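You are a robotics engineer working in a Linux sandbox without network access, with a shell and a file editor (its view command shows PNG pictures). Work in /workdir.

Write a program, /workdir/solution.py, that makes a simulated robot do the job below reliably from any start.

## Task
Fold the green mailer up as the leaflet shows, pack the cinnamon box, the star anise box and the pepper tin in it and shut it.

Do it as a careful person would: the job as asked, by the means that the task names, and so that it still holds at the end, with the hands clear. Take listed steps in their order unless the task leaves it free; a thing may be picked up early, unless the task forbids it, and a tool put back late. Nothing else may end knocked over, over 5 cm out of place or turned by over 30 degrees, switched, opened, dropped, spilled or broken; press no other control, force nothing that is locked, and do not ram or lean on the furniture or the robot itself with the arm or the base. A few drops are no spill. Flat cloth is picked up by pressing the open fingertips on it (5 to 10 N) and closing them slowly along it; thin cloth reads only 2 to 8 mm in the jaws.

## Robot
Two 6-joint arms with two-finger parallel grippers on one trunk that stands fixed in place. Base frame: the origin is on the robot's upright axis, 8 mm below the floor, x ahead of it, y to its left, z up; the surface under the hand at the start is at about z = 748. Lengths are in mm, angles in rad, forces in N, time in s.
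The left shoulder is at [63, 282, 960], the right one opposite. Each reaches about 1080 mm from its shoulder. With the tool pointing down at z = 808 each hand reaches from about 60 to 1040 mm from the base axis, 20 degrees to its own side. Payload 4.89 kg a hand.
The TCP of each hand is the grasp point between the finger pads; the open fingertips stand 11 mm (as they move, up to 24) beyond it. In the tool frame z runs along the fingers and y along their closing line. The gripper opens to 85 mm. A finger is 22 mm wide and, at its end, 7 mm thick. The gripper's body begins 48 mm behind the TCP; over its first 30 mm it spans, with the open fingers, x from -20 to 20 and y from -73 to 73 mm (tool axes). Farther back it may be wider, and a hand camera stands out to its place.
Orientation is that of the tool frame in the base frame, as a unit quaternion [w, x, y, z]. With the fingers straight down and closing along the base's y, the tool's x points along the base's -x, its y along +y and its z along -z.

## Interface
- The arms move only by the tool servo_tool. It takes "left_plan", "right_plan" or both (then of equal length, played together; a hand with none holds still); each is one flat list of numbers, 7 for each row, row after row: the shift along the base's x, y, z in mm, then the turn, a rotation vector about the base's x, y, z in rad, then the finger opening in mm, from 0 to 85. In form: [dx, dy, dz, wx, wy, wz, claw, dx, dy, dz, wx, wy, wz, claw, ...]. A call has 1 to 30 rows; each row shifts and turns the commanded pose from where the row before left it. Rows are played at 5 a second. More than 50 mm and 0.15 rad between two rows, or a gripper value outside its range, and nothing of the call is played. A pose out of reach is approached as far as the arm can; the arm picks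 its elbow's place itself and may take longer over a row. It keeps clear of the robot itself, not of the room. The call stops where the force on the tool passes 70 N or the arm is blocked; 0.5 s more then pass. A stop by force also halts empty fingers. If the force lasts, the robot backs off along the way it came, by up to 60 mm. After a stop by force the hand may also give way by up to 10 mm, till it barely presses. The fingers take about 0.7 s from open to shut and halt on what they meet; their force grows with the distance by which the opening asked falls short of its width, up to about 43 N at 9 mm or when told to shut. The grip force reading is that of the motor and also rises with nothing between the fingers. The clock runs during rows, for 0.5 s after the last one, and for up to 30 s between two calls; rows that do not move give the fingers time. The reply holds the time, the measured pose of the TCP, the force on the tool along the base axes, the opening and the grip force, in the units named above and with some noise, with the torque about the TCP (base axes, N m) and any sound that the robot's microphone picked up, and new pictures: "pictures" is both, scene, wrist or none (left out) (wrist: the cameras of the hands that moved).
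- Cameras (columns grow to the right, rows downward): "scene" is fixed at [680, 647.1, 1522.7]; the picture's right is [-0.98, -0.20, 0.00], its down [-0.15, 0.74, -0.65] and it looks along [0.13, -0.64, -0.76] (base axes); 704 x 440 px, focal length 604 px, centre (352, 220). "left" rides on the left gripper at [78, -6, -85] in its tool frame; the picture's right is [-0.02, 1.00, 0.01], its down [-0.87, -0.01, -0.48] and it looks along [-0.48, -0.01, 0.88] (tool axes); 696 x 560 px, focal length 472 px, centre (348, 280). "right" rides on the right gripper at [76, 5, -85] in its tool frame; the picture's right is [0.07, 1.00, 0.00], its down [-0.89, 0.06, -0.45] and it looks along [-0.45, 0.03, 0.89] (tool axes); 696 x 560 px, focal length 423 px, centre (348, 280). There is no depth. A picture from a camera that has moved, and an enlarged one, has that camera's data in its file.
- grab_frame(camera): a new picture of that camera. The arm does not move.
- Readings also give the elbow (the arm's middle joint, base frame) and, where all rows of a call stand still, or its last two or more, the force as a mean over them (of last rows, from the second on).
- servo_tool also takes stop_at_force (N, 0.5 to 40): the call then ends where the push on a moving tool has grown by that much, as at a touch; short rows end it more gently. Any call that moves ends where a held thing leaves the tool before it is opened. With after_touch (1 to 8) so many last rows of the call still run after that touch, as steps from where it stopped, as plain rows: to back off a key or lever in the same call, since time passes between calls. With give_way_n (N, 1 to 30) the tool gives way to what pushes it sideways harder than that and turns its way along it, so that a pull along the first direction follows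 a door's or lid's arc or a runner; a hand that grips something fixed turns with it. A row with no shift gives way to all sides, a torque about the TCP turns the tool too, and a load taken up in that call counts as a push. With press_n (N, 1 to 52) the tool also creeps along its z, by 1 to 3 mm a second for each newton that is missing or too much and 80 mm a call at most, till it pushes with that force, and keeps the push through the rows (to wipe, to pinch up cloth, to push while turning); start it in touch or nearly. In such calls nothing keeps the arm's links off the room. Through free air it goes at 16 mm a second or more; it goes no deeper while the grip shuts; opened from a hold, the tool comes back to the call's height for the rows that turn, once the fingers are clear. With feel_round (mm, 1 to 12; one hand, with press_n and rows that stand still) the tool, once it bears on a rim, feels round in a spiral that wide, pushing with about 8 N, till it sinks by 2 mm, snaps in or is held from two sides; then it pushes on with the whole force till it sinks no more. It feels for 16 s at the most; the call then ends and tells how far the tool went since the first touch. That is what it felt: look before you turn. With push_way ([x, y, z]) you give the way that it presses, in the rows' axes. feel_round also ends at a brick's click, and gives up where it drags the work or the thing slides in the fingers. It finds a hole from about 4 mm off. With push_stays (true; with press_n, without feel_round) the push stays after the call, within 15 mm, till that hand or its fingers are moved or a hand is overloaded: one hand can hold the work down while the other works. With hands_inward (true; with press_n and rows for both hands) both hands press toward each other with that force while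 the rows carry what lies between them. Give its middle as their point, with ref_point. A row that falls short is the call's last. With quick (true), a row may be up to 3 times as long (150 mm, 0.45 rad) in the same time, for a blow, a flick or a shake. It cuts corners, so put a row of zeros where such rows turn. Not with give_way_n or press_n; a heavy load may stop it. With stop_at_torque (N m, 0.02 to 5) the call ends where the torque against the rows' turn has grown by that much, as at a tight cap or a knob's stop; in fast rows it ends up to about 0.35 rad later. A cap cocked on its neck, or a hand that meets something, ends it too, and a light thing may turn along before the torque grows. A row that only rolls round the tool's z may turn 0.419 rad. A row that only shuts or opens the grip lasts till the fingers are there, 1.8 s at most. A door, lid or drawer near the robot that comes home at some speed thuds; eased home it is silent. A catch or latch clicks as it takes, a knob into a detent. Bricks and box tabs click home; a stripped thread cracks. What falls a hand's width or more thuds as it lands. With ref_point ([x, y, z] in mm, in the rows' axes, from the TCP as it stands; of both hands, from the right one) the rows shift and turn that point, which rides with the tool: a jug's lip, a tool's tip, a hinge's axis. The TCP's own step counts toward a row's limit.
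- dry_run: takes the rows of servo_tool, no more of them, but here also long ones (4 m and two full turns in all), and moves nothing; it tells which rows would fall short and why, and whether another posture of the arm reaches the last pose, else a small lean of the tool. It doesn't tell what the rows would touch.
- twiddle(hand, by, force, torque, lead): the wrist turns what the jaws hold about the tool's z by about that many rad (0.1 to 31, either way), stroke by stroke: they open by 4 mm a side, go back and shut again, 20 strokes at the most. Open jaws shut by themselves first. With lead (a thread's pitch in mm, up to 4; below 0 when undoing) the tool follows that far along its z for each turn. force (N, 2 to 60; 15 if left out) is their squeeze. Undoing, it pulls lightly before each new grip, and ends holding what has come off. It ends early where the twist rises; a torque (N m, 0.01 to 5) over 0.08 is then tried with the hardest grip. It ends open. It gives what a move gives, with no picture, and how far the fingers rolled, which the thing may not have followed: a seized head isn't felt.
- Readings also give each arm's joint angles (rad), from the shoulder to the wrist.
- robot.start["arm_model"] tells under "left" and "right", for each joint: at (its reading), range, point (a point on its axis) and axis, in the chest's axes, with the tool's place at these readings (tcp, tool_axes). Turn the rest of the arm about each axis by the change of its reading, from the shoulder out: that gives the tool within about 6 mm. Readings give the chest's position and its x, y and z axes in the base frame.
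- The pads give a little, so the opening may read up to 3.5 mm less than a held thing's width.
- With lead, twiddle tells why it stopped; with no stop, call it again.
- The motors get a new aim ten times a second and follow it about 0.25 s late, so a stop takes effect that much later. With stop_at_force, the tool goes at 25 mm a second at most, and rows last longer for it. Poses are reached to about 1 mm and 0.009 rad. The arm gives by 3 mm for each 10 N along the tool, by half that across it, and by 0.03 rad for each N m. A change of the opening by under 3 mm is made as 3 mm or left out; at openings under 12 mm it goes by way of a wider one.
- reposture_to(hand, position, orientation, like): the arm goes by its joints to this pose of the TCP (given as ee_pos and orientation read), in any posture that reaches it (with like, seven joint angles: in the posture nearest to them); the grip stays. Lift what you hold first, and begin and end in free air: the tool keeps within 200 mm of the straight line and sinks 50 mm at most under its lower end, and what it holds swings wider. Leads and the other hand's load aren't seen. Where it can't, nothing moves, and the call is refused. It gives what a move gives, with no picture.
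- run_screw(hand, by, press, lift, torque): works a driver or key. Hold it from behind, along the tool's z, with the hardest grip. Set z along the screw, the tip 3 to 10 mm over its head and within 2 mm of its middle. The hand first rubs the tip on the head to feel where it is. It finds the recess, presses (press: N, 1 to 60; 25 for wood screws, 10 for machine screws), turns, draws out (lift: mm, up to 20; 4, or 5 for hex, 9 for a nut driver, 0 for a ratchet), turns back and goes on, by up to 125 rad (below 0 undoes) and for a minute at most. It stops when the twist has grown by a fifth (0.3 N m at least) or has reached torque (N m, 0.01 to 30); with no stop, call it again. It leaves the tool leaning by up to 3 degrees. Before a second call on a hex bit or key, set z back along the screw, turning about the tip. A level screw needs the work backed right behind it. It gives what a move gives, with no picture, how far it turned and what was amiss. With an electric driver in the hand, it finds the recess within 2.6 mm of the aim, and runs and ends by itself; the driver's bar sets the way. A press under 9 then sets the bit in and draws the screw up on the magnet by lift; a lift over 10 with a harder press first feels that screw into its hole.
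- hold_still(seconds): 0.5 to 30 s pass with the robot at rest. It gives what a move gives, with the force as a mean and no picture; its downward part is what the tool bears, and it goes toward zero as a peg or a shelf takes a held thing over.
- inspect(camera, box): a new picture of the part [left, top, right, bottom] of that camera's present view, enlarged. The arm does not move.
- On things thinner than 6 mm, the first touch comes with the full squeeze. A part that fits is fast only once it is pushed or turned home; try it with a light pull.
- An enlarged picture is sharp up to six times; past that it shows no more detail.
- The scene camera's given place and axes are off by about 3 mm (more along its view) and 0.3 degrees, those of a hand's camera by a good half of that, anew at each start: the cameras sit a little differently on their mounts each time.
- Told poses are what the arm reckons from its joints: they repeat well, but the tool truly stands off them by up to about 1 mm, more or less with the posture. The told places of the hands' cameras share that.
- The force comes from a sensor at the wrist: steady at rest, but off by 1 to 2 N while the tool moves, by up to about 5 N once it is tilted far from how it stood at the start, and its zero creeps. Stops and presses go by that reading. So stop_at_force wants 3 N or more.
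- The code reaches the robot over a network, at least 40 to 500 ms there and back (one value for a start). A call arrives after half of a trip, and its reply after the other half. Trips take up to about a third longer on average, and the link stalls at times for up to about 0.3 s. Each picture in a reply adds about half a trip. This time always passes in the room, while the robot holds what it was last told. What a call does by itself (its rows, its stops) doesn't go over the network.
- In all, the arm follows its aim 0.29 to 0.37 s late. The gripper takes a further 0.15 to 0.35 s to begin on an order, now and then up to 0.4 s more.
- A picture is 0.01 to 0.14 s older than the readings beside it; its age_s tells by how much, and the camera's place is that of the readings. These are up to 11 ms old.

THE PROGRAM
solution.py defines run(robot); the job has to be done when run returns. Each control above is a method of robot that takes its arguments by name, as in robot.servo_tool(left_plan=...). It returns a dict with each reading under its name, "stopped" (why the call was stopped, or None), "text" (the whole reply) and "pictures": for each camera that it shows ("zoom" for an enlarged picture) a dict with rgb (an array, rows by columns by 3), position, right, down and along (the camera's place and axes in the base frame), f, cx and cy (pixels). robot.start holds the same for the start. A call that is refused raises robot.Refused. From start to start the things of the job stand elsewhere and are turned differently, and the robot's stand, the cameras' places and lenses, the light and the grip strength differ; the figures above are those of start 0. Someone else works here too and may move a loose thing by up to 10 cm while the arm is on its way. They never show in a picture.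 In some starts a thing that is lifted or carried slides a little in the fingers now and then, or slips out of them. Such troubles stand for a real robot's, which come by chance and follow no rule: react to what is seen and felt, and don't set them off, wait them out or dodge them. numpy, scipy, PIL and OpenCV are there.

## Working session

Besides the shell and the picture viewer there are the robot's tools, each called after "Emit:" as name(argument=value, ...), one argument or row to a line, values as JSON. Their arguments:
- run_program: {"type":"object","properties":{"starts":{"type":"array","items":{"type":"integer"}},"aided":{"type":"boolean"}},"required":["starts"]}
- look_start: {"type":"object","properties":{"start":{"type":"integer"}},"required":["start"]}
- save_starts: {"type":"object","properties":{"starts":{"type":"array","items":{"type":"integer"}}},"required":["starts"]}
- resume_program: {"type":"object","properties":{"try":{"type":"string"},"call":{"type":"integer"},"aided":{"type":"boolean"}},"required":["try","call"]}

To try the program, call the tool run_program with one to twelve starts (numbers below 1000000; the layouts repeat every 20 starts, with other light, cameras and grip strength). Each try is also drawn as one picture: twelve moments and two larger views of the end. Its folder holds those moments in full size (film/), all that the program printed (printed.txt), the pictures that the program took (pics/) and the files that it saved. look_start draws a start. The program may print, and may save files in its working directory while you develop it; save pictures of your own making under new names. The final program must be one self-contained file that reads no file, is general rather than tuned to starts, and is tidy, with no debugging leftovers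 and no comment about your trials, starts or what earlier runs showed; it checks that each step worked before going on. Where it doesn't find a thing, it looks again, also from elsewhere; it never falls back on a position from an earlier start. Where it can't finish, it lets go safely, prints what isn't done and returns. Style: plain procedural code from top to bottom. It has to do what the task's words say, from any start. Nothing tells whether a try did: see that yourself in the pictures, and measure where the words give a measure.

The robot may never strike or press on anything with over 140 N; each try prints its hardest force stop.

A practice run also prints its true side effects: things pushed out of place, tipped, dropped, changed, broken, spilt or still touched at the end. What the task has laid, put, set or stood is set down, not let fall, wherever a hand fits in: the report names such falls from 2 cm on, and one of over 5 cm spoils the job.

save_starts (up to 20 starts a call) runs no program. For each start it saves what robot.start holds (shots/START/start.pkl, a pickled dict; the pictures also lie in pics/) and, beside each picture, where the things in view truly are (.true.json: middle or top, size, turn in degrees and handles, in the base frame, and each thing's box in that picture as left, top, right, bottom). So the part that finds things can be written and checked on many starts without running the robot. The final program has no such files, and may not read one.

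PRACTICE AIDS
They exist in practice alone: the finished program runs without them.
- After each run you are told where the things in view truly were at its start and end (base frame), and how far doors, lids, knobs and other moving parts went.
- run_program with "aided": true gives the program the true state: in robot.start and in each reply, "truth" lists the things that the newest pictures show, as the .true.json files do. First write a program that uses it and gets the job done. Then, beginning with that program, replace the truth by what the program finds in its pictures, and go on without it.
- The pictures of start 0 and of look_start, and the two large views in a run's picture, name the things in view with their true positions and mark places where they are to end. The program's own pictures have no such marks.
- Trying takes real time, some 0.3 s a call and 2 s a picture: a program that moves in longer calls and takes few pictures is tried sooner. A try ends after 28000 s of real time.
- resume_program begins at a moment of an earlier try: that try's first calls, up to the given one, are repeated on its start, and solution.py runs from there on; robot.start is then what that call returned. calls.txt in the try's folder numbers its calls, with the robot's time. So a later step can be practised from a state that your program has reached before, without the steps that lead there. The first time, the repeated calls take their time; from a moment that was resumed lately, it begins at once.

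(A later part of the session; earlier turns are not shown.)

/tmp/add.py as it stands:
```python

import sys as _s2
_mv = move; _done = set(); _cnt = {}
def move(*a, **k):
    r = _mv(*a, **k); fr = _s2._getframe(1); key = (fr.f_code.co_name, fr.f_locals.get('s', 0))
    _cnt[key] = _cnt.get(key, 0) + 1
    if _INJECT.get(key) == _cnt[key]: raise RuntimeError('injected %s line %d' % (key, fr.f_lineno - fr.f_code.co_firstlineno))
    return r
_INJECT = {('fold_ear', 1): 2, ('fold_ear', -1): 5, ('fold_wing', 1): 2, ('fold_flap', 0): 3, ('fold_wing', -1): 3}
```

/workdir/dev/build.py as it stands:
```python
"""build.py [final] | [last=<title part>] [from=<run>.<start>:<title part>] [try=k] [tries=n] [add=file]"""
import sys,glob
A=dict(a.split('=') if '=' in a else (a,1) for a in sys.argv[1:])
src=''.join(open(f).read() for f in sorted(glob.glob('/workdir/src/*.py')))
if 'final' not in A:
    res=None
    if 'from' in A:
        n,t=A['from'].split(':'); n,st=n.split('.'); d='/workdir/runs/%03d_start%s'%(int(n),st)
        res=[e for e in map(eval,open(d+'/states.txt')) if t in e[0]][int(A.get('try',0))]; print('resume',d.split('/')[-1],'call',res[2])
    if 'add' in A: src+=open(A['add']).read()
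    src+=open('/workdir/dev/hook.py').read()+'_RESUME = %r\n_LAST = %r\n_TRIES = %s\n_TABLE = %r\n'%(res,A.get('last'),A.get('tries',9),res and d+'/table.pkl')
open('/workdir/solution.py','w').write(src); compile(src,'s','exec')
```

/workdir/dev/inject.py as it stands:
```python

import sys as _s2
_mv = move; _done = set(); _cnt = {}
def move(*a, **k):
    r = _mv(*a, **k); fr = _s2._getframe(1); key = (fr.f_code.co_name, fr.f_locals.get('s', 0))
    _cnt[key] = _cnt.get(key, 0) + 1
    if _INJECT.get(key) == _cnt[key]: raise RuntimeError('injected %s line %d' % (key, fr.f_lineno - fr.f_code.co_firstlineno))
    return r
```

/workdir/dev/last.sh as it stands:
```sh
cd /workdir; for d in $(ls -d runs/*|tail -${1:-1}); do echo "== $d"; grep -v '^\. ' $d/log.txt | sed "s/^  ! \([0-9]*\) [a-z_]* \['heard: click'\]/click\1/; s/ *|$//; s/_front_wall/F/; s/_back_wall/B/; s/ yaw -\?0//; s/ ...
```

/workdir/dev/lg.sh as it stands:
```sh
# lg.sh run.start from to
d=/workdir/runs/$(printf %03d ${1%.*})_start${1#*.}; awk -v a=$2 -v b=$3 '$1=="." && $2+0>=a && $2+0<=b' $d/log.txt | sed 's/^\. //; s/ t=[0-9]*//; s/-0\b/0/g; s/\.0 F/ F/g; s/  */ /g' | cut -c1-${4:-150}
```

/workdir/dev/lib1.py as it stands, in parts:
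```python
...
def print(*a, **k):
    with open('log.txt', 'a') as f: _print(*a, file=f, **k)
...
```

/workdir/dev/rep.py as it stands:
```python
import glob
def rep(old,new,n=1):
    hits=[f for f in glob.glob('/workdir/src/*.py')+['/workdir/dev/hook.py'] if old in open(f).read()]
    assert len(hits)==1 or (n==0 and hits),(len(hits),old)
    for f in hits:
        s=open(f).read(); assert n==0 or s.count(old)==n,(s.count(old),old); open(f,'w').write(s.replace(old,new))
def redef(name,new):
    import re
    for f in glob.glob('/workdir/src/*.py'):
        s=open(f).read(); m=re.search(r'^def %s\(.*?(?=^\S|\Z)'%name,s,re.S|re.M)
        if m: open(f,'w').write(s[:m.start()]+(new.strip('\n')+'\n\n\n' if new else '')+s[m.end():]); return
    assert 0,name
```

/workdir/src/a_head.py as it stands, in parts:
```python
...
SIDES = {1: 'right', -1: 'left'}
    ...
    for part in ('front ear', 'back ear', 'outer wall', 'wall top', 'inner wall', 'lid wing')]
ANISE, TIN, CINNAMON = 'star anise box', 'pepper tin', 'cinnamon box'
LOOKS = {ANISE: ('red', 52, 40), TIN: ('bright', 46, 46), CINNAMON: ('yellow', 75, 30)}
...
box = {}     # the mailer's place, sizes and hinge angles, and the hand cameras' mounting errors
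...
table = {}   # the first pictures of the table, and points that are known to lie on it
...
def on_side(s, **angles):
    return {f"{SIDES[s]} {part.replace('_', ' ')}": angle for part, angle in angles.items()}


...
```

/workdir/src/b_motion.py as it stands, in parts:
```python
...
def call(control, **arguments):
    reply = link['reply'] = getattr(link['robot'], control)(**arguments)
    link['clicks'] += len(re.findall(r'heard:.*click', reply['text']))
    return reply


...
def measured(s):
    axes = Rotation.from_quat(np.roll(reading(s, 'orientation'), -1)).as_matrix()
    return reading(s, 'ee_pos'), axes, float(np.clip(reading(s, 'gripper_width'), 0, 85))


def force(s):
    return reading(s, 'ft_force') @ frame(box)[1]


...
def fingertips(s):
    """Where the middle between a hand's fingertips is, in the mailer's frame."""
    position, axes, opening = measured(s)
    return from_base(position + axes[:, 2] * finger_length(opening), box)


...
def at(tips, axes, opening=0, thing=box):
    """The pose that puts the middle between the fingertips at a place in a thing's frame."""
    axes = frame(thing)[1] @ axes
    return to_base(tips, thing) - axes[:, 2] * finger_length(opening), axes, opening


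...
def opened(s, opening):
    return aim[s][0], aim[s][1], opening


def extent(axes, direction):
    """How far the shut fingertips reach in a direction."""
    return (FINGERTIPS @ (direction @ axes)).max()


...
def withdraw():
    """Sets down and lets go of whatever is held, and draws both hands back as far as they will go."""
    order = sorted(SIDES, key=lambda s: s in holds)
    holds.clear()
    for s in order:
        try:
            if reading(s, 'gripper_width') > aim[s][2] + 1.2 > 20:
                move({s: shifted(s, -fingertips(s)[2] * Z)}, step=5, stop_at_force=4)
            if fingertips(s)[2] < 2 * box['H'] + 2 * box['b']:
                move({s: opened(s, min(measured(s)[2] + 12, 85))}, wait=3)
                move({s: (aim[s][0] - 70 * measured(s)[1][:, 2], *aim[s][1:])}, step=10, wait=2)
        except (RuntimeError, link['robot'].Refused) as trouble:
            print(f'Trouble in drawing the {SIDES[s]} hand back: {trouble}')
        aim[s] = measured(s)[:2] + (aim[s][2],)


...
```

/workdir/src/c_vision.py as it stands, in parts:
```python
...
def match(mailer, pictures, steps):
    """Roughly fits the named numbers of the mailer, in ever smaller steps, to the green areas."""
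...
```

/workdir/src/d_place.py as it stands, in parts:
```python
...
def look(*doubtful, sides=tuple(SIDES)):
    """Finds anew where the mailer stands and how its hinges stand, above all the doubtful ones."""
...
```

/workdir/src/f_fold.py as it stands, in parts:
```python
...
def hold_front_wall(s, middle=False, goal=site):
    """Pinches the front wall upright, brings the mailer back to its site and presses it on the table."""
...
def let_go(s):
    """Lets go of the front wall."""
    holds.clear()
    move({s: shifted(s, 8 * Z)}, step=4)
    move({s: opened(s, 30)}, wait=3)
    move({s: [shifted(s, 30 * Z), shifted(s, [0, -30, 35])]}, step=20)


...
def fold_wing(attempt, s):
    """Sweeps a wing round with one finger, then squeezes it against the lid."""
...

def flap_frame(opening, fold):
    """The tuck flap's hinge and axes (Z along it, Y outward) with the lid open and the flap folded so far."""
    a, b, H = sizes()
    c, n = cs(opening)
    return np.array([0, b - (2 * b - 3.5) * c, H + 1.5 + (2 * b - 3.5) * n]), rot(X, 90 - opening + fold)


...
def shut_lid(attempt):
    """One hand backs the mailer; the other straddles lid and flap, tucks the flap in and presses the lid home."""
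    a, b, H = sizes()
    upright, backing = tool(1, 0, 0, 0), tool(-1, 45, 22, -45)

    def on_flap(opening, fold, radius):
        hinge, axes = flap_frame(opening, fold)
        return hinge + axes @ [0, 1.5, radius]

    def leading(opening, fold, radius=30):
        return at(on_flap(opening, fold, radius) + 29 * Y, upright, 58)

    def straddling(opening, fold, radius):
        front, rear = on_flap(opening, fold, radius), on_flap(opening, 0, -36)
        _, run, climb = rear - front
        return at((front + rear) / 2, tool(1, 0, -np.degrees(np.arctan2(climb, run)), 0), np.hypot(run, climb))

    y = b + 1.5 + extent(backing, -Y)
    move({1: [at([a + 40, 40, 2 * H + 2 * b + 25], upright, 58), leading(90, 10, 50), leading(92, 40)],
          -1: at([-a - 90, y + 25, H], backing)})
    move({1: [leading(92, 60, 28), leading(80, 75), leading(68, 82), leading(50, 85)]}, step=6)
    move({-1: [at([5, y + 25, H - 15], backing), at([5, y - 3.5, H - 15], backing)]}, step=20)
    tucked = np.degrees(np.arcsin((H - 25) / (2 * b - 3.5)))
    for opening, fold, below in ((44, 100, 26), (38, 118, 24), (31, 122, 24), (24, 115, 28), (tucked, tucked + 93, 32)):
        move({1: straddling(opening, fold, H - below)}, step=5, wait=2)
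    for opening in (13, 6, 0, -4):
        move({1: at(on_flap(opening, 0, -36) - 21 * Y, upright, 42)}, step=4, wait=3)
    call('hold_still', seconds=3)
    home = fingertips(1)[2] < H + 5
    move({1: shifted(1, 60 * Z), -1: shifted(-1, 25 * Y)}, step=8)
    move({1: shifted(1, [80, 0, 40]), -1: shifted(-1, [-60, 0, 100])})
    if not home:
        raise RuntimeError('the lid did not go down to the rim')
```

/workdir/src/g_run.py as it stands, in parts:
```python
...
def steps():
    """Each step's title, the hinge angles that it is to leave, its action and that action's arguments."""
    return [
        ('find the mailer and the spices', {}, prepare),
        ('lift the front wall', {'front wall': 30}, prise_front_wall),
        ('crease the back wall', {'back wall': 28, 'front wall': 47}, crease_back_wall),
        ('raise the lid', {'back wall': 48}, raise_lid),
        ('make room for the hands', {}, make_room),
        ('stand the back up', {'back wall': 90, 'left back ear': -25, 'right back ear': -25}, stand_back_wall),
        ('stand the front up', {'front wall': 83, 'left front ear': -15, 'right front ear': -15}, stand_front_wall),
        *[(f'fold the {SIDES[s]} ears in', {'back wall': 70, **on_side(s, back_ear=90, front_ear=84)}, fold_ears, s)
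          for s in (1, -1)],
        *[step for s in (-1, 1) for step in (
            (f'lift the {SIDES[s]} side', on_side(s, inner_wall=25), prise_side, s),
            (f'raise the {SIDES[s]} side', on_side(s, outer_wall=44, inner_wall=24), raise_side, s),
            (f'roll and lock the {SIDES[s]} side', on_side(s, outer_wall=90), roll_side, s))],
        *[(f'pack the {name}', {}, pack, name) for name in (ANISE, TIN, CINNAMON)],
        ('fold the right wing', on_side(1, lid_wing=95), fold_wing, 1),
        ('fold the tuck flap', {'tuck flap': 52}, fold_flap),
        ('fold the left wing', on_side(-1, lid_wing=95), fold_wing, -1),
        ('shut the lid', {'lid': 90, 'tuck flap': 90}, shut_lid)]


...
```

```bash
cd /workdir
python3 - <<'EOF'
import sys,re; sys.path.insert(0,'dev')
from rep import *
rep("min(measured(s)[2] + 12, 85)","min(measured(s)[2] + 25, 85)")
rep('''def flap_frame(opening, fold):''','''def fold_wings(attempt):
    for s in SIDES:
        if box[f'{SIDES[s]} lid wing'] <= 86:
            fold_wing(attempt, s)


def flap_frame(opening, fold):''')
rep("""        ('fold the left wing', on_side(-1, lid_wing=95), fold_wing, -1),""","""        ('fold both wings in', {'left lid wing': 100, 'right lid wing': 100}, fold_wings),""")
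rep("""    home = fingertips(1)[2] < H + 5
""","""    if fingertips(1)[2] > H + 5:
        move({1: opened(1, 85)}, wait=4)
        raise RuntimeError('the lid did not go down to the rim')
""")
rep("""    if not home:
        raise RuntimeError('the lid did not go down to the rim')
""","")
rep("""    y = b + 1.5 + extent(backing, -Y)
""","""    if attempt and box['lid'] < 20:
        for s in SIDES:
            fold_wing(attempt, s)
    y = b + 1.5 + extent(backing, -Y)
""")
rep('''tucks the flap in and presses the lid home."""''','''tucks the flap in and presses the lid home.
    A lid that has stayed up was held up by a wing, so the wings are then folded anew."""''')
EOF
cat > /tmp/t.py <<'EOF'
import sys,glob,pickle; sys.path.insert(0,'/workdir/dev')
import numpy as np
E=[]
for d in sorted(glob.glob('/workdir/runs/*')):
    if int(d.split('/')[-1][:3])<47: continue
    try: S=[eval(l) for l in open(d+'/states.txt')]
    except Exception: continue
    for e in S:
        if e[0]=='shut the lid' and not e[1]:
            try: T=pickle.load(open(d+'/snap%03d.pkl'%e[2],'rb'))['T']
            except Exception: continue
            if T: E.append(' '.join('%d/%d'%(e[3][n],T[n]['now']) for n in ('left lid wing','right lid wing','tuck flap')))
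print(' | '.join(E))
EOF
python3 /tmp/t.py
python3 dev/build.py "from=73.229:shut the lid"
```

```text
98/95 98/95 56/53 | 96/92 95/91 51/48 | 97/93 96/93 55/52 | 95/92 95/92 52/51 | 94/93 97/97 57/52 | 94/92 94/92 49/48 | 98/93 98/93 56/52 | 95/93 95/92 54/53 | 94/92 95/92 48/47 | 97/93 98/94 52/52 | 97/94 96/92 51/51 | 97/93 97/93 52/52 | 94/91 96/92 50/52 | 97/93 97/92 54/53 | 94/92 94/91 48/47 | 96/92 96/92 52/52 | 96/92 95/92 51/51 | 96/92 96/92 50/52 | 95/92 96/93 57/54 | 102/98 96/92 42/61 | 96/92 96/91 53/52 | 97/94 97/93 54/53 | 101/99 98/76 55/61 | 99/97 99/76 57/60
resume 073_start229 call 493
```

Emit:
resume_program(
  try="073_start229",
  call=493,
  aided=true,
)

```text
start 229: the program ran to its end; ended at 1349 s after 105 calls; force stops 1, the hardest at 72 N; side effects: none; picture: runs/074_start229/film.png
truly, at the start (base frame, mm): green mailer middle [584.0, 18.0, 732.0], turned -100.0 degrees; cinnamon box middle [738.0, 213.0, 739.0], turned 139.0 degrees; green mailer inside top [589.0, 18.0, 733.0], turned -100.0 degrees; star anise box middle [603.0, 369.0, 739.0], turned 61.0 degrees; pepper tin middle [618.0, -360.0, 739.0], turned 90.0 degrees; green mailer left inner wall middle [618.0, 202.0, 732.0], turned to -0.0 degrees (shut 90.0, open 0.0); green mailer left front ear middle [523.0, 141.0, 732.0], turned to -0.0 degrees (shut 90.0, open 0.0); green mailer left wall top middle [612.0, 170.0, 732.0], turned to -0.0 degrees (shut 90.0, open 0.0); green mailer right inner wall middle [551.0, -165.0, 732.0], turned to -0.0 degrees (shut 90.0, open 0.0); green mailer right wall top middle [557.0, -133.0, 732.0], turned to -0.0 degrees (shut 90.0, open 0.0); green mailer right outer wall middle [563.0, -100.0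, 732.0], turned to -0.0 degrees (shut 90.0, open 0.0); green mailer left outer wall middle [606.0, 136.0, 732.0], turned to -0.0 degrees (shut 90.0, open 0.0); green mailer right front ear middle [484.0, -74.0, 732.0], turned to -0.0 degrees (shut 90.0, open 0.0); green mailer right back ear middle [646.0, -104.0, 732.0], turned to 0.0 degrees (shut 90.0, open 0.0); green mailer left back ear middle [685.0, 111.0, 732.0], turned to 0.0 degrees (shut 90.0, open 0.0); green mailer front wall middle [502.0, 33.0, 732.0], turned to 0.0 degrees (shut 90.0, open 0.0)
truly, at the end (base frame, mm): green mailer middle [561.0, 16.0, 732.0], turned -91.0 degrees; cinnamon box middle [574.0, -1.0, 742.0], turned 180.0 degrees; green mailer left wall top middle [563.0, 102.0, 792.0], turned to 92.6 degrees (shut 90.0, open 0.0); green mailer right wall top middle [559.0, -70.0, 792.0], turned to 93.5 degrees (shut 90.0, open 0.0); green mailer left lid wing middle [558.0, 91.0, 790.0], turned to 97.6 degrees (shut 90.0, open 0.0); green mailer right lid wing middle [555.0, -57.0, 790.0], turned to 102.4 degrees (shut 90.0, open 0.0); green mailer tuck flap middle [513.0, 17.0, 802.0], turned to 104.1 degrees (shut 90.0, open 0.0); green mailer left outer wall middle [563.0, 106.0, 762.0], turned to 89.6 degrees (shut 90.0, open 0.0); green mailer right outer wall middle [559.0, -73.0, 762.0], turned to 89.6 degrees (shut 90.0, open 0.0); green mailer left inner wall middle [562.0, 98.0, 763.0], turned to 86.7 degrees (shut 90.0, open 0.0); green mailer lid middle [565.0, 16.0, 811.0], turned to 68.5 degrees (shut 90.0, open 0.0); green mailer right inner wall middle [559.0, -66.0, 762.0], turned to 85.8 degrees (shut 90.0, open 0.0); green mailer front wall middle [507.0, 17.0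, 762.0], turned to 89.7 degrees (shut 90.0, open 0.0); green mailer back wall middle [614.0, 15.0, 762.0], turned to 91.1 degrees (shut 90.0, open 0.0)
truly, parts that move: green mailer left inner wall turns from 90 (shut) to 0 (open) degrees: -0 at the start, -0 to 99.8 on the way, 86.7 at the end; green mailer left front ear turns from 90 (shut) to 0 (open) degrees: -0 at the start, -6.7 to 172 on the way, 89.5 at the end; green mailer left wall top turns from 90 (shut) to 0 (open) degrees: -0 at the start, -0.5 to 98.2 on the way, 92.6 at the end; green mailer right inner wall turns from 90 (shut) to 0 (open) degrees: -0 at the start, -0 to 99.2 on the way, 85.8 at the end; green mailer right wall top turns from 90 (shut) to 0 (open) degrees: -0 at the start, -0 to 98.4 on the way, 93.5 at the end; green mailer right outer wall turns from 90 (shut) to 0 (open) degrees: -0 at the start, -0 to 90.8 on the way, 89.6 at the end; green mailer left outer wall turns from 90 (shut) to 0 (open) degrees: -0 at the start, -0.1 to 90.8 on the way, 89.6 at the end; green mailer right front ear turns from 90 (shut) to 0 (open) degrees: -0 at the start, -6.7 to 172 on the way, 89.5 at the end
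Trouble in trying to shut the lid: stopped in row 5 (right hand): the force on the tool passed its limit at 72 N (the readings are from after the stop); the commanded pose is now the measured one
Trouble in trying to shut the lid: the lid did not go down to the rim
Stopped, since the tries to shut the lid failed. Not done: shut the lid
```

```bash
cd /workdir && sh dev/last.sh 1 | cut -c1-200 | head -30; sh dev/lg.sh 74.229 494 515 140
```

```text
== runs/074_start229
  MOVED 498 star 569 -33 742 > 562 -33 742 rel 42 -40 94
  MOVED 501 star 561 -33 742 > 546 -32 742 rel 45 15 100
  MOVED 501 pepp 563 59 742 > 550 60 742 rel -47 13 100
  ! 506 shut_lid stopped in row 5 (right hand): the force on the tool passed its limit at 72 N (the readings are from after the
  EXC RuntimeError('stopped in row 5 (right hand): the force on the tool passed its limit at 72 N (the readings are  shut_lid:1275 move:256;shut_lid @493 bw=91 lbe=90 lfe=90 liw=86 llw=97 low=90 lwt=9
  MOVED 525 pepp 595 60 742 > 609 111 742 rel -83 -96 80
  MOVED 526 pepp 609 111 742 > 559 128 742 rel -99 -48 86
  MOVED 528 pepp 559 128 742 > 570 126 742 rel -100 -51 83
  MOVED 529 pepp 570 126 742 > 595 106 743 rel 108 -21 39
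  MOVED 530 pepp 595 106 743 > 599 104 742 rel 110 -27 40
  MOVED 531 pepp 599 104 742 > 567 128 742 rel 75 -53 101
  MOVED 532 pepp 567 128 742 > 566 127 747 rel 70 -54 100 tilt 1
  MOVED 533 pepp 566 127 747 > 566 127 742 rel 75 -54 102
  MOVED 535 cinn 570 67 742 > 580 86 769 rel 6 -81 135 tilt 59
  MOVED 535 star 586 25 742 > 584 45 759 rel -31 54 181 tilt 59
  MOVED 535 pepp 566 127 742 > 589 147 757 rel 39 -41 99 tilt 59
  MOVED 537 cinn 580 87 769 > 556 -99 771 rel -1 -90 122 tilt 74
  MOVED 537 star 584 45 759 > 559 -141 760 rel -25 -99 158 tilt 75
  MOVED 548 cinn 556 -99 771 > 579 -99 771 rel -1 -90 123 tilt 74
  MOVED 548 star 559 -141 760 > 581 -140 760 rel -24 -99 157 tilt 75
  MOVED 549 cinn 579 -99 771 > 612 -43 794 rel -24 -78 115 tilt 44
  MOVED 549 star 581 -140 760 > 633 -72 770 rel 5 -99 139 tilt 44
  MOVED 549 pepp 585 -38 757 > 601 15 813 rel 31 -16 119 tilt 44
  MOVED 551 cinn 612 -43 794 > 582 -26 742 rel -102 -6 284
  MOVED 551 star 633 -72 770 > 606 -53 742 rel -100 -41 281
  MOVED 551 pepp 600 15 813 > 580 15 742 rel -125 -24 293;shut_lid AGAIN @514 llw=-7 l=0 rlw=100 tf=66 | err 1 -2 -0 llw 99/-7
  MOVED 556 star 608 -52 742 > 596 -39 742 rel -40 80 65 tilt 1
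  EXC RuntimeError('the lid did not go down to the rim') shut_lid:1279;shut_lid AGAIN AGAIN @554 llw=98 l=69 tf=104 |l 92/68;end t=1348;
494 shut_lid:22 R[0 70 191] w58.5 F[0 0 0] L[-180 92 60] w0 F[0 -1 0] bw=91 lbe=90 lfe=90 liw=86 llw=97 low=90 lwt=94 l=-6 rfe=90 riw=86 rlw
495 shut_lid:24 R[0 -9 127] w59.2 F[-1 2 4] fw=90 l=25 tf=98 box 0 -1 0
496 shut_lid:25 L[6 63 46] w0 F[1 1 0] rbe=90 box 0 -2 0
497 shut_lid:28 R[0 -15 113] w48.8 F[1 5 11] tf=122 box 0 -17 0
498 shut_lid:28 R[0 -16 100] w40 F[0 3 6] tf=138 box 1 -29 0
499 shut_lid:28 R[0 -17 96] w40 F[2 7 17] riw=83 rwt=96 tf=143 box 1 -37 0
500 shut_lid:28 R[0 -23 94] w53.2 F[2 7 24] rlw=74 tf=125 box 1 -39 0
501 shut_lid:28 R[0 -24 94] w53.2 F[3 8 30] box 1 -39 0
502 shut_lid:30 R[-1 -25 92] w42.3 F[-1 -1 4] l=15 rlw=76 tf=138 box 0 -50 0
503 shut_lid:30 R[-1 -26 95] w46.1 F[3 8 31] L[5 63 46] w0 F[1 0 0] l=10 tf=134 box 0 -50 0
504 shut_lid:30 R[-1 -27 94] w46.1 F[5 6 46] box 0 -50 0
505 shut_lid:30 R[-1 -27 93] w46.1 F[8 1 60] l=12 box 0 -50 0
506 shut_lid:30 R[-2 -26 94] w43.2 F[2 0 5] tf=137 box 0 -51 0
507 withdraw:9 R[-1 -27 100] w68.9 F[0 0 1] tf=117 box 0 -51 0
508 withdraw:10 R[-1 -33 167] w68.9 F[0 1 -1] l=7 tf=81 box 0 -51 0
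509 withdraw:9 L[5 64 46] w24.8 F[0 -1 0] box 0 -51 0
510 withdraw:10 L[-42 83 92] w24.8 F[0 -1 0] box 0 -51 0
511 look:2 R[-1 -33 167] w68.9 F[0 1 -1] L[-42 83 92] w24.8 F[0 -1 0] box 0 -51 0
512 look:6 R[165 -90 256] w85 F[0 0 0] L[-162 -97 256] w85 F[0 0 0] box -1 -52 0
515 hold_front_wall:5 L[0 -56 36] w29.6 F[0 0 1] box 0 0 0
```

```bash
cd /workdir && sh dev/lg.sh 74.229 515 537 170; ls runs/074_start229/film
```

```text
515 hold_front_wall:5 L[0 -56 36] w29.6 F[0 0 1] box 0 0 0
516 hold_front_wall:6 L[-1 -54 36] w2.7 F[0 0 0] box 0 0 0
517 hold_front_wall:11 L[-1 -54 37] w2.7 F[0 0 0] box 0 0 0 tilt 1
518 hold_front_wall:13 L[-1 -53 36] w2.7 F[-1 -4 14] box 1 1 0
519 fold_wing:17 R[103 116 115] w56.4 F[1 -2 2] L[-1 -53 36] w3.2 F[-1 -3 14] box 1 1 0
520 fold_wing:18 R[53 42 115] w36.4 F[2 -2 1] L[-1 -53 36] w3.2 F[-1 -3 14] l=3 rlw=138 box 1 1 0
521 fold_wing:19 R[50 52 115] w7.1 F[3 -2 1] L[-1 -53 36] w3.2 F[-1 -3 14] l=-1 rlw=172 box 0 1 0
522 fold_wing:20 R[155 49 116] w56.8 F[0 -2 2] L[-1 -53 36] w3.2 F[-1 -3 14] rlw=100 box 0 1 0
523 let_go:3 L[-1 -53 37] w2.7 F[0 0 -1] box 0 1 0 tilt 1
524 let_go:4 L[-1 -53 39] w29.9 F[0 0 0] box 0 1 0
525 let_go:5 L[-1 -83 74] w29.9 F[0 0 0] box 0 1 0
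526 hold_front_wall:5 R[1 -57 37] w29.9 F[7 -1 2] l=6 tf=70 box -53 15 -5
527 hold_front_wall:6 R[-1 -59 36] w3.2 F[5 -14 2] L[-2 -78 76] w32 F[-5 14 -2] box -60 -4 0
528 hold_front_wall:13 R[-1 -59 36] w3.2 F[7 -17 16] L[-2 -78 76] w32 F[-5 14 -3] box -60 -5 0
529 fold_wing:17 R[0 -53 34] w3.2 F[3 1 10] L[-104 116 116] w57.1 F[0 -1 3] bw=88 llw=-10 l=-32 riw=85 rwt=94 tf=65 box -58 3 -2
530 fold_wing:18 R[3 -53 33] w8.3 F[14 -3 8] L[-62 45 119] w38.8 F[-16 5 6] fw=91 llw=60 l=16 rlw=126 box -40 14 -14
531 fold_wing:19 R[3 -53 33] w9.2 F[13 -1 7] L[-58 55 119] w31.6 F[-18 2 9] llw=54 l=18 rlw=129 box -38 16 -16
532 fold_wing:20 L[-157 50 116] w56.8 F[1 0 1] llw=9 rlw=100 box -59 0 0
533 let_go:3 R[-1 -54 37] w2.7 F[0 0 -1] box -59 0 0 tilt 1
534 let_go:4 R[-1 -54 39] w29.9 F[0 0 -1] box -58 -1 0
535 let_go:5 R[-1 -84 74] w29.9 F[0 0 0] box -58 -1 0
536 shut_lid:22 R[-1 69 191] w58 F[0 0 -1] L[-180 93 62] w2.7 F[1 -1 1] llw=26 l=10 box -82 -7 -1 tilt 59
537 shut_lid:24 R[0 -10 126] w58 F[0 1 0] box -82 -7 -1 tilt 59
00_0s.png
01_41s.png
02_93s.png
03_132s.png
04_213s.png
05_301s.png
06_468s.png
07_646s.png
08_804s.png
09_947s.png
10_1170s.png
11_1349s.png
```

View /workdir/runs/074_start229/film.png

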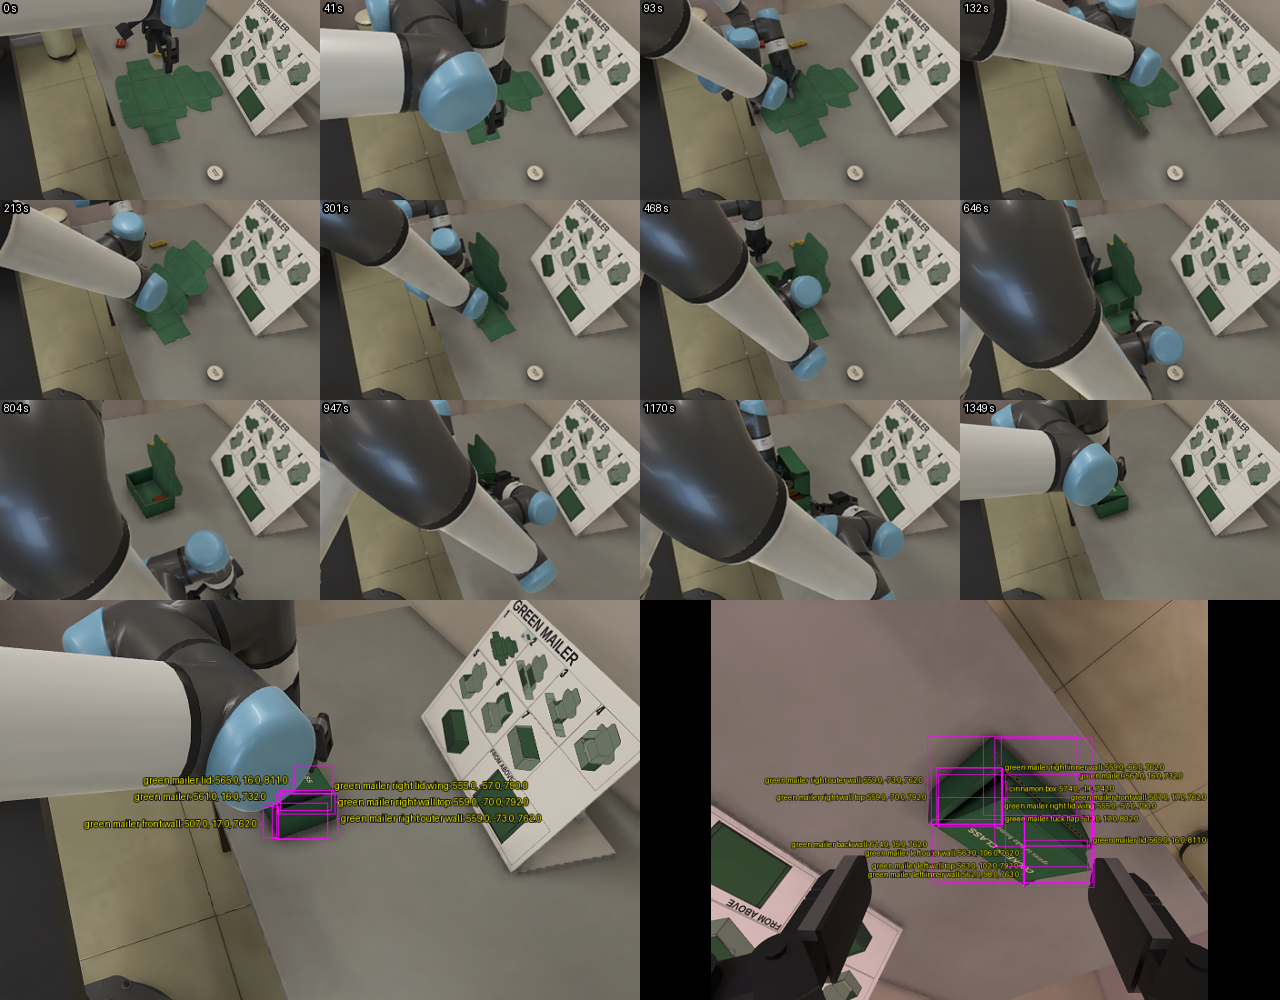

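```bash
cd /workdir && python3 - <<'EOF'
import glob,re
for d in sorted(glob.glob('/workdir/runs/*')):
    if int(d.split('/')[-1][:3])<50: continue
    try: L=open(d+'/log.txt').read().split('\n')
    except Exception: continue
    o=[]
    for l in L:
        m=re.match(r'\. \d+ shut_lid:(\d+)',l)
        if m:
            F=re.search(r'R\[.*?F\[\S+ \S+ (\S+)\]',l); o.append(F[1] if F else '-')
    if o: print(d.split('/')[-1].replace('_start','.'),' '.join(o[:14]))
EOF
```

```text
050.115 -0 3 - 4 5 5 6 3 5 5 2 8 8 -0
050.116 -1 1 - 2 1 2 2 0 1 1 0 9 9 -1
050.118 1 3 - 4 5 5 6 3 2 4 4 11 19 19
050.119 -0 2 - 4 3 2 3 1 2 2 3 7 - -1
050.124 1 3 - 4 5 4 5 4 3 4 3 8 8 -0
050.130 -0 3 - 4 4 3 4 3 4 2 3 9 9 -0
053.114 1 4 - 5 4 4 5 5 3 5 16 24 24 1
054.114 1 4 - 4 4 4 4 5 13 28 36 41 41 1
055.114 2 4 - 4 4 3 4 4 1 3 3 9 9 0
055.117 1 2 - 4 3 3 4 2 0 3 3 4 - -0
055.118 1 1 - 10 16 25 17 14 24 41 55 65 65 -1
055.121 0 2 - 4 4 2 3 3 2 4 3 6 - -0
056.118 1 3 - 5 4 4 6 5 2 4 3 9 9 -0
073.221 -0 3 - 22 21 21 34 32 31 47 60 6 -0 2
073.229 -0 5 - 2 8 2 4 17 29 35 31 47 62 71
074.229 -0 4 - 11 6 17 24 30 4 31 46 60 5 -1
```

```bash
cd /workdir && python3 - <<'EOF'
import sys,re; sys.path.insert(0,'dev')
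from rep import *
redef('fold_wings','''
def fold_wings(attempt):
    """Folds each wing that would land on the rim."""
    for s, wing in WINGS.items():
        if box[wing] <= 86:
            fold_wing(attempt, s)
            box[wing] = 100
            look(wing)
''')
rep("ANISE, TIN, CINNAMON = ","WINGS = {s: f'{side} lid wing' for s, side in SIDES.items()}\nANISE, TIN, CINNAMON = ")
rep("{'left lid wing': 100, 'right lid wing': 100}","dict.fromkeys(WINGS.values(), 100)")
rep("on_side(1, lid_wing=95)","{WINGS[1]: 100}")
rep("""        for s in SIDES:
            fold_wing(attempt, s)
    y = b""","""        look(*WINGS.values())
        fold_wings(attempt)
        hold_front_wall(-1)
        let_go(-1)
        look()
    y = b""")
rep("""A lid that has stayed up was held up by a wing, so the wings are then folded anew.""","""If the lid has stayed up at a first try, the wings and the mailer's place are put right before the next.""")
s=open('src/f_fold.py').read()
i=s.index("    tucked = np.degrees"); j=s.index("    call('hold_still', seconds=3)")
s=s[:i]+"""    tucked = np.degrees(np.arcsin((H - 25) / (2 * b - 3.5)))
    way = [straddling(opening, fold, H - below) for opening, fold, below in
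           ((44, 100, 26), (38, 118, 24), (31, 122, 24), (24, 115, 28), (tucked, tucked + 93, 32))]
    for pose in way + [at(on_flap(opening, 0, -36) - 21 * Y, upright, 42) for opening in (13, 6, 0, -4)]:
        if force(1)[2] < unloaded + 22:
            move({1: pose}, step=4, wait=3)
"""+s[j:]
s=s.replace("""    move({1: [leading(92, 60, 28)""","""    unloaded = force(1)[2]
    move({1: [leading(92, 60, 28)""")
open('src/f_fold.py','w').write(s)
EOF
python3 dev/build.py "from=73.229:shut the lid"
```

```text
resume 073_start229 call 493
```

Emit:
resume_program(
  try="073_start229",
  call=493,
  aided=true,
)

```text
start 229: the program ran to its end; ended at 1305 s after 94 calls; force stops 0; side effects: none; picture: runs/075_start229/film.png
truly, at the start (base frame, mm): green mailer middle [584.0, 18.0, 732.0], turned -100.0 degrees; cinnamon box middle [738.0, 213.0, 739.0], turned 139.0 degrees; green mailer inside top [589.0, 18.0, 733.0], turned -100.0 degrees; star anise box middle [603.0, 369.0, 739.0], turned 61.0 degrees; pepper tin middle [618.0, -360.0, 739.0], turned 90.0 degrees; green mailer left inner wall middle [618.0, 202.0, 732.0], turned to -0.0 degrees (shut 90.0, open 0.0); green mailer left front ear middle [523.0, 141.0, 732.0], turned to -0.0 degrees (shut 90.0, open 0.0); green mailer left wall top middle [612.0, 170.0, 732.0], turned to -0.0 degrees (shut 90.0, open 0.0); green mailer right inner wall middle [551.0, -165.0, 732.0], turned to -0.0 degrees (shut 90.0, open 0.0); green mailer right wall top middle [557.0, -133.0, 732.0], turned to -0.0 degrees (shut 90.0, open 0.0); green mailer right outer wall middle [563.0, -100.0, 732.0], turned to -0.0 degrees (shut 90.0, open 0.0); green mailer left outer wall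 middle [606.0, 136.0, 732.0], turned to -0.0 degrees (shut 90.0, open 0.0); green mailer right front ear middle [484.0, -74.0, 732.0], turned to -0.0 degrees (shut 90.0, open 0.0); green mailer right back ear middle [646.0, -104.0, 732.0], turned to 0.0 degrees (shut 90.0, open 0.0); green mailer left back ear middle [685.0, 111.0, 732.0], turned to 0.0 degrees (shut 90.0, open 0.0); green mailer front wall middle [502.0, 33.0, 732.0], turned to 0.0 degrees (shut 90.0, open 0.0)
truly, at the end (base frame, mm): green mailer middle [539.0, 15.0, 732.0], turned -94.0 degrees; cinnamon box middle [546.0, 16.0, 742.0], turned 177.0 degrees; pepper tin middle [513.0, 65.0, 742.0], turned 90.0 degrees; green mailer right wall top middle [533.0, -71.0, 792.0], turned to 94.6 degrees (shut 90.0, open 0.0); green mailer right lid wing middle [529.0, -59.0, 796.0], turned to 100.0 degrees (shut 90.0, open 0.0); green mailer left lid wing middle [540.0, 90.0, 796.0], turned to 97.0 degrees (shut 90.0, open 0.0); green mailer left wall top middle [545.0, 101.0, 792.0], turned to 93.6 degrees (shut 90.0, open 0.0); green mailer tuck flap middle [493.0, 18.0, 812.0], turned to 105.7 degrees (shut 90.0, open 0.0); green mailer right outer wall middle [532.0, -74.0, 762.0], turned to 89.6 degrees (shut 90.0, open 0.0); green mailer lid middle [544.0, 15.0, 815.0], turned to 62.9 degrees (shut 90.0, open 0.0); green mailer left outer wall middle [545.0, 104.0, 762.0], turned to 89.6 degrees (shut 90.0, open 0.0); green mailer right inner wall middle [533.0, -67.0, 762.0], turned to 84.7 degrees (shut 90.0, open 0.0); green mailer left inner wall middle [544.0, 97.0, 762.0], turned to 85.7 degrees (shut 90.0, open 0.0); green mailer front wall middle [485.0, 19.0, 762.0], turned to 90.0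 degrees (shut 90.0, open 0.0); green mailer back wall middle [592.0, 11.0, 762.0], turned to 91.1 degrees (shut 90.0, open 0.0)
truly, parts that move: green mailer left inner wall turns from 90 (shut) to 0 (open) degrees: -0 at the start, -0 to 85.7 on the way, 85.7 at the end; green mailer left front ear turns from 90 (shut) to 0 (open) degrees: -0 at the start, -0 to -0 on the way, -0 at the end; green mailer left wall top turns from 90 (shut) to 0 (open) degrees: -0 at the start, -0 to 93.8 on the way, 93.6 at the end; green mailer right inner wall turns from 90 (shut) to 0 (open) degrees: -0 at the start, -0 to 85.5 on the way, 84.7 at the end; green mailer right wall top turns from 90 (shut) to 0 (open) degrees: -0 at the start, -0 to 96.1 on the way, 94.6 at the end; green mailer right outer wall turns from 90 (shut) to 0 (open) degrees: -0 at the start, -0 to 89.6 on the way, 89.6 at the end; green mailer left outer wall turns from 90 (shut) to 0 (open) degrees: -0 at the start, -0 to 89.6 on the way, 89.6 at the end; green mailer right front ear turns from 90 (shut) to 0 (open) degrees: -0 at the start, -0 to -0 on the way, -0 at the end
Trouble in trying to shut the lid: the lid did not go down to the rim
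Trouble in trying to shut the lid: the lid did not go down to the rim
Trouble in trying to shut the lid: the lid did not go down to the rim
Stopped, since the tries to shut the lid failed. Not done: shut the lid
```

```bash
cd /workdir && grep -v '^\. \|MOVED' runs/075_start229/log.txt | cut -c1-220; sh dev/lg.sh 75.229 529 560 130
```

```text
  EXC RuntimeError('the lid did not go down to the rim') shut_lid:1288
shut_lid @493 bw=91 fw=90 liw=86 llw=97 low=90 lwt=94 l=8 riw=84 rlw=76 row=90 rwt=96 tf=85 | err 0 -6 3 rlw 99/76
  EXC RuntimeError('the lid did not go down to the rim') shut_lid:1288
shut_lid AGAIN @512 l=64 rlw=100 tf=106 lbe=90 |l 92/64
  EXC RuntimeError('the lid did not go down to the rim') shut_lid:1288
shut_lid AGAIN AGAIN @565  |l 96/63
end t=1305
529 look:6 R[163 -93 256] w84.8 F[0 0 -1] L[-163 -91 255] w85 F[1 0 0] box -2 9 -7
532 hold_front_wall:5 L[-34 -55 45] w50.3 F[0 0 0] lbe=90 box -1 5 -3
533 hold_front_wall:6 L[-33 -53 45] w2.7 F[0 0 0] box -3 1 0
534 hold_front_wall:11 L[-33 -53 46] w2.7 F[0 0 0] box -3 1 0
535 hold_front_wall:13 L[-33 -53 45] w3.2 F[1 -4 25] box -3 1 0
536 let_go:3 L[-33 -53 45] w3.2 F[0 -1 3] box -3 1 0
537 let_go:4 L[-34 -52 44] w29.9 F[0 0 0] box -3 3 -1
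538 let_go:5 L[-34 -83 79] w29.9 F[0 0 0] box -3 4 -2
539 look:2 R[163 -93 256] w84.8 F[0 0 -1] L[-34 -83 85] w29.9 F[0 0 0] box -3 4 -2
540 look:6 R[163 -93 256] w84.8 F[0 0 0] L[-164 -91 255] w84.8 F[0 0 0] box -3 4 -2
543 shut_lid:25 R[-1 69 191] w58 F[0 0 0] L[-180 94 60] w0 F[0 0 0] box 0 0 0
544 shut_lid:28 R[0 -10 127] w58.5 F[-1 2 2] bw=91 l=25 tf=99 box 0 -1 0
545 shut_lid:29 L[5 65 45] w0 F[0 0 0] box 0 -3 0
546 shut_lid:35 R[0 -18 109] w46.4 F[0 1 4] l=40 tf=110 box 1 -5 0
547 shut_lid:35 R[0 -19 98] w40.8 F[0 -2 2] l=50 tf=115 box 1 1 0
548 shut_lid:35 R[0 -22 89] w40.5 F[-1 -3 3] l=58 box 1 2 0
549 shut_lid:35 R[0 -26 81] w40.8 F[0 1 2] l=64 box 1 -1 0
550 shut_lid:35 R[0 -27 78] w39.6 F[0 1 1] l=67 box 1 -2 0
551 shut_lid:35 R[0 -27 78] w39.6 F[0 0 2] L[5 65 45] w0 F[0 0 0] box 1 -2 0
552 shut_lid:35 R[0 -33 79] w42.3 F[1 0 1] l=75 tf=102 box 0 -2 0
553 shut_lid:35 R[0 -34 73] w42.3 F[0 1 6] l=80 tf=98 box 0 -3 0
554 shut_lid:35 R[0 -34 72] w44.4 F[4 0 18] box 0 -3 0
555 shut_lid:35 R[0 -33 72] w45.6 F[4 1 27] box 0 -3 0
556 shut_lid:36 R[0 -33 71] w46.1 F[5 0 26] box 0 -3 0
557 shut_lid:38 R[0 -34 84] w84.8 F[1 0 -1] l=64 tf=106 box 0 -1 0
558 withdraw:9 R[0 -34 84] w84.8 F[1 0 -1] box 0 -1 0
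559 withdraw:10 R[0 -37 140] w84.8 F[0 0 -1] box 0 -2 0
560 withdraw:9 L[5 64 45] w24.8 F[0 0 0] box 2 -9 -2
```

```bash
cd /workdir && python3 - <<'EOF'
import glob,pickle,numpy as np
def rel(T,n):
    m=T['green mailer']; y=np.radians(m['yaw']); R=np.array([[np.cos(y),-np.sin(y)],[np.sin(y),np.cos(y)]])
    return ' '.join('%.0f'%v for v in (np.subtract(T[n]['centre'],m['centre'])[:2]@R)) if n in T else '-'
for d in ('073_start229','075_start229','073_start221'):
    print(d,' | '.join('%s %s'%(f[-7:-4],rel(pickle.load(open(f,'rb'))['T'],'pepper tin')) for f in sorted(glob.glob('runs/%s/snap*'%d))[1::2] if int(f[-7:-4])>395))
for d in sorted(glob.glob('runs/0[45]*')):
    if d<'runs/047': continue
    try: S=[eval(l) for l in open(d+'/states.txt')]
    except Exception: continue
    for e in S:
        if e[0]=='shut the lid' and not e[1]:
            try: T=pickle.load(open(d+'/snap%03d.pkl'%e[2],'rb'))['T']; print(d[6:8],d[14:],*[rel(T,n)+',' for n in ('pepper tin','star anise box','cinnamon box')],end=' | ')
            except Exception: pass
EOF
grep 'pepp' runs/075_start229/log.txt | cut -c1-80; sh dev/lg.sh 75.229 497 528 130
```

```text
073_start229 405 -45 23 | 418 -45 23 | 432 -45 23 | 446 -45 23 | 464 -45 24 | 478 -45 23 | 492 -45 24 | 518 -48 25 | 521 -48 25 | 547 -47 28 | 572 -61 -87 | 575 -61 -87 | 578 -61 -87
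075_start229 512 -47 27 | 516 -47 27 | 531 -49 -28 | 542 -49 -30 | 565 -50 -30 | 587 -48 -29
073_start221 396 -289 193 | 410 -45 28 | 414 -45 28 | 428 -45 28 | 432 -45 28 | 445 -45 28 | 459 -45 28 | 473 -45 28 | 491 -45 28 | 505 -45 28 | 519 -45 29 | 540 -47 26 | 561 -48 26 | 585 -1527 -734 | 588 -1527 -734 | 591 -1527 -734
47 11 -45 26, 47 19, -1 4, | 47 12 -46 23, 46 19, 1 3, | 47 57 -45 26, 45 24, 2 4, | 47 7 -43 27, 39 24, 1 4, | 47 8 -41 26, 44 25, 1 5, | 48 100 -46 25, 47 16, -1 4, | 48 101 -47 28, 45 22, 1 6, | 48 109 -44 22, 45 23, 0 5, | 48 113 -42 21, 45 19, 1 3, | 50 115 -45 26, 44 21, 0 2, | 50 116 -45 30, 44 24, 2 5, | 50 118 -45 24, 45 16, -2 4, | 50 119 -48 26, 48 24, -0 4, | 50 124 -45 22, 46 19, -0 4, | 50 130 -48 21, 45 19, -2 4, | 53 114 -48 26, 41 -1, 55 -17, | 54 114 -47 26, 29 1, 77 -15, | 55 114 -48 26, 44 21, 0 4, | 55 117 -45 25, 46 22, 2 5, | 55 118 -47 -26, 48 8, 0 1, | 55 121 -48 28, 44 24, -1 4, | 56 118 -47 23, 44 17, -3 4, | . held 496 pepp 598 57 742 > 581 58 742 rel 84 9 28 tilt 0
. held 497 pepp 581 58 742 > 570 58 742 rel 92 2 31 tilt 0
. held 499 pepp 569 59 742 > 563 59 742 rel 98 -1 32 tilt 0
  MOVED 503 pepp 563 59 742 > 553 59 742 rel 105 -8 35 tilt 0
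  MOVED 505 pepp 553 59 742 > 547 59 742 rel 110 -11 37 tilt 0
. held 516 pepp 547 59 742 > 513 67 747 rel 56 46 24 tilt 12
. held 518 pepp 512 67 747 > 550 67 742 rel 59 33 30 tilt 0
. held 525 pepp 551 67 742 > 557 68 742 rel 61 37 30 tilt 0
. held 531 pepp 557 67 742 > 564 68 742 rel 34 33 34 tilt 0
. held 532 pepp 564 68 742 > 559 70 742 rel 36 25 36 tilt 0
. held 533 pepp 559 70 742 > 543 65 743 rel 35 25 35 tilt 0
  MOVED 546 pepp 542 66 742 > 547 66 742 rel -49 40 98 tilt 0
  MOVED 559 pepp 545 66 742 > 539 66 742 rel 117 -15 37 tilt 0
. held 573 pepp 538 66 742 > 529 66 743 rel -50 7 87 tilt 2
. held 578 pepp 532 64 742 > 513 65 742 rel -48 25 81 tilt 0
497 shut_lid:35 R[1 -16 112] w49.1 F[0 5 10] tf=123 box 0 -19 0
498 shut_lid:35 R[1 -17 101] w39.6 F[0 2 2] tf=138 box 1 -31 0
499 shut_lid:35 R[0 -17 99] w40 F[0 1 5] L[5 64 46] w0 F[0 0 0] box 0 -32 0
500 shut_lid:35 R[-1 -18 96] w36.7 F[0 -1 2] tf=146 box 0 -40 0
501 shut_lid:35 R[0 -18 96] w37.6 F[0 4 14] L[5 64 46] w0 F[0 0 0] riw=84 rwt=96 box 0 -40 0
502 shut_lid:35 R[0 -21 95] w44 F[1 8 25] tf=138 box 0 -40 0
503 shut_lid:36 R[0 -21 95] w43.5 F[1 8 25] box 0 -41 0
504 shut_lid:38 R[0 -28 105] w85 F[0 1 1] l=13 tf=96 box 0 -51 -2
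505 withdraw:9 R[0 -28 105] w85 F[0 1 0] box 0 -51 -2
506 withdraw:10 R[0 -65 152] w85 F[0 0 -1] l=8 tf=85 box -1 -58 -3
507 withdraw:9 L[5 64 46] w24.8 F[0 -1 0] box -1 -58 -3
508 withdraw:10 L[-43 83 93] w24.8 F[0 0 0] box -1 -58 -3
509 look:2 R[0 -65 152] w85 F[1 0 -1] L[-43 83 93] w24.8 F[0 0 0] box -1 -58 -3
510 look:6 R[165 -90 256] w85 F[0 0 0] L[-162 -96 255] w85 F[0 0 0] box -1 -58 -3
513 look:2 R[169 -21 256] w85 F[0 0 0] L[-156 -61 255] w85 F[0 0 0] box 0 -6 3
514 look:6 R[175 -59 261] w85 F[0 0 0] L[-152 -99 261] w85 F[0 0 0] box 0 -6 3
517 hold_front_wall:5 L[0 -55 37] w33.7 F[-2 0 6] l=3 box -1 16 -7 tilt 12
518 hold_front_wall:6 L[0 -53 37] w28.4 F[0 0 5] box -1 15 -7 tilt 12
519 hold_front_wall:11 L[-1 -54 39] w28.4 F[-1 -4 9] fw=91 box -1 0 -10
520 hold_front_wall:13 L[-1 -53 39] w28.4 F[-1 -6 24] box -1 0 -10
521 fold_wing:17 R[104 115 115] w57.1 F[1 -2 2] L[0 -53 39] w28.4 F[0 -5 24] box -1 0 -10
522 fold_wing:18 R[54 41 115] w36 F[2 -2 1] L[-1 -53 39] w28.4 F[-1 -5 24] rlw=149 box -1 1 -10
523 fold_wing:19 R[48 50 115] w8.3 F[-1 -6 2] L[0 -52 38] w28.7 F[1 0 22] bw=87 rlw=172 box -2 3 -8
524 fold_wing:20 R[156 49 115] w56.8 F[1 -2 1] L[0 -52 38] w28.7 F[0 0 23] bw=89 rlw=100 box -2 3 -8
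525 let_go:3 L[0 -52 38] w28.7 F[2 1 5] box -2 3 -8
526 let_go:4 L[-1 -51 40] w33.7 F[0 0 5] box -2 8 -8
527 let_go:5 L[-1 -83 73] w29.9 F[0 0 0] box -2 9 -7
528 look:2 R[156 49 115] w56.8 F[1 -2 1] L[-1 -83 86] w29.9 F[0 0 0] box -2 9 -7
```

```bash
cd /workdir
(cat dev/inject.py; echo "_INJECT = {('fold_flap', 0): 3}") > /tmp/add.py
python3 dev/build.py "from=73.229:fold the tuck flap" add=/tmp/add.py
```

```text
resume 073_start229 call 433
```

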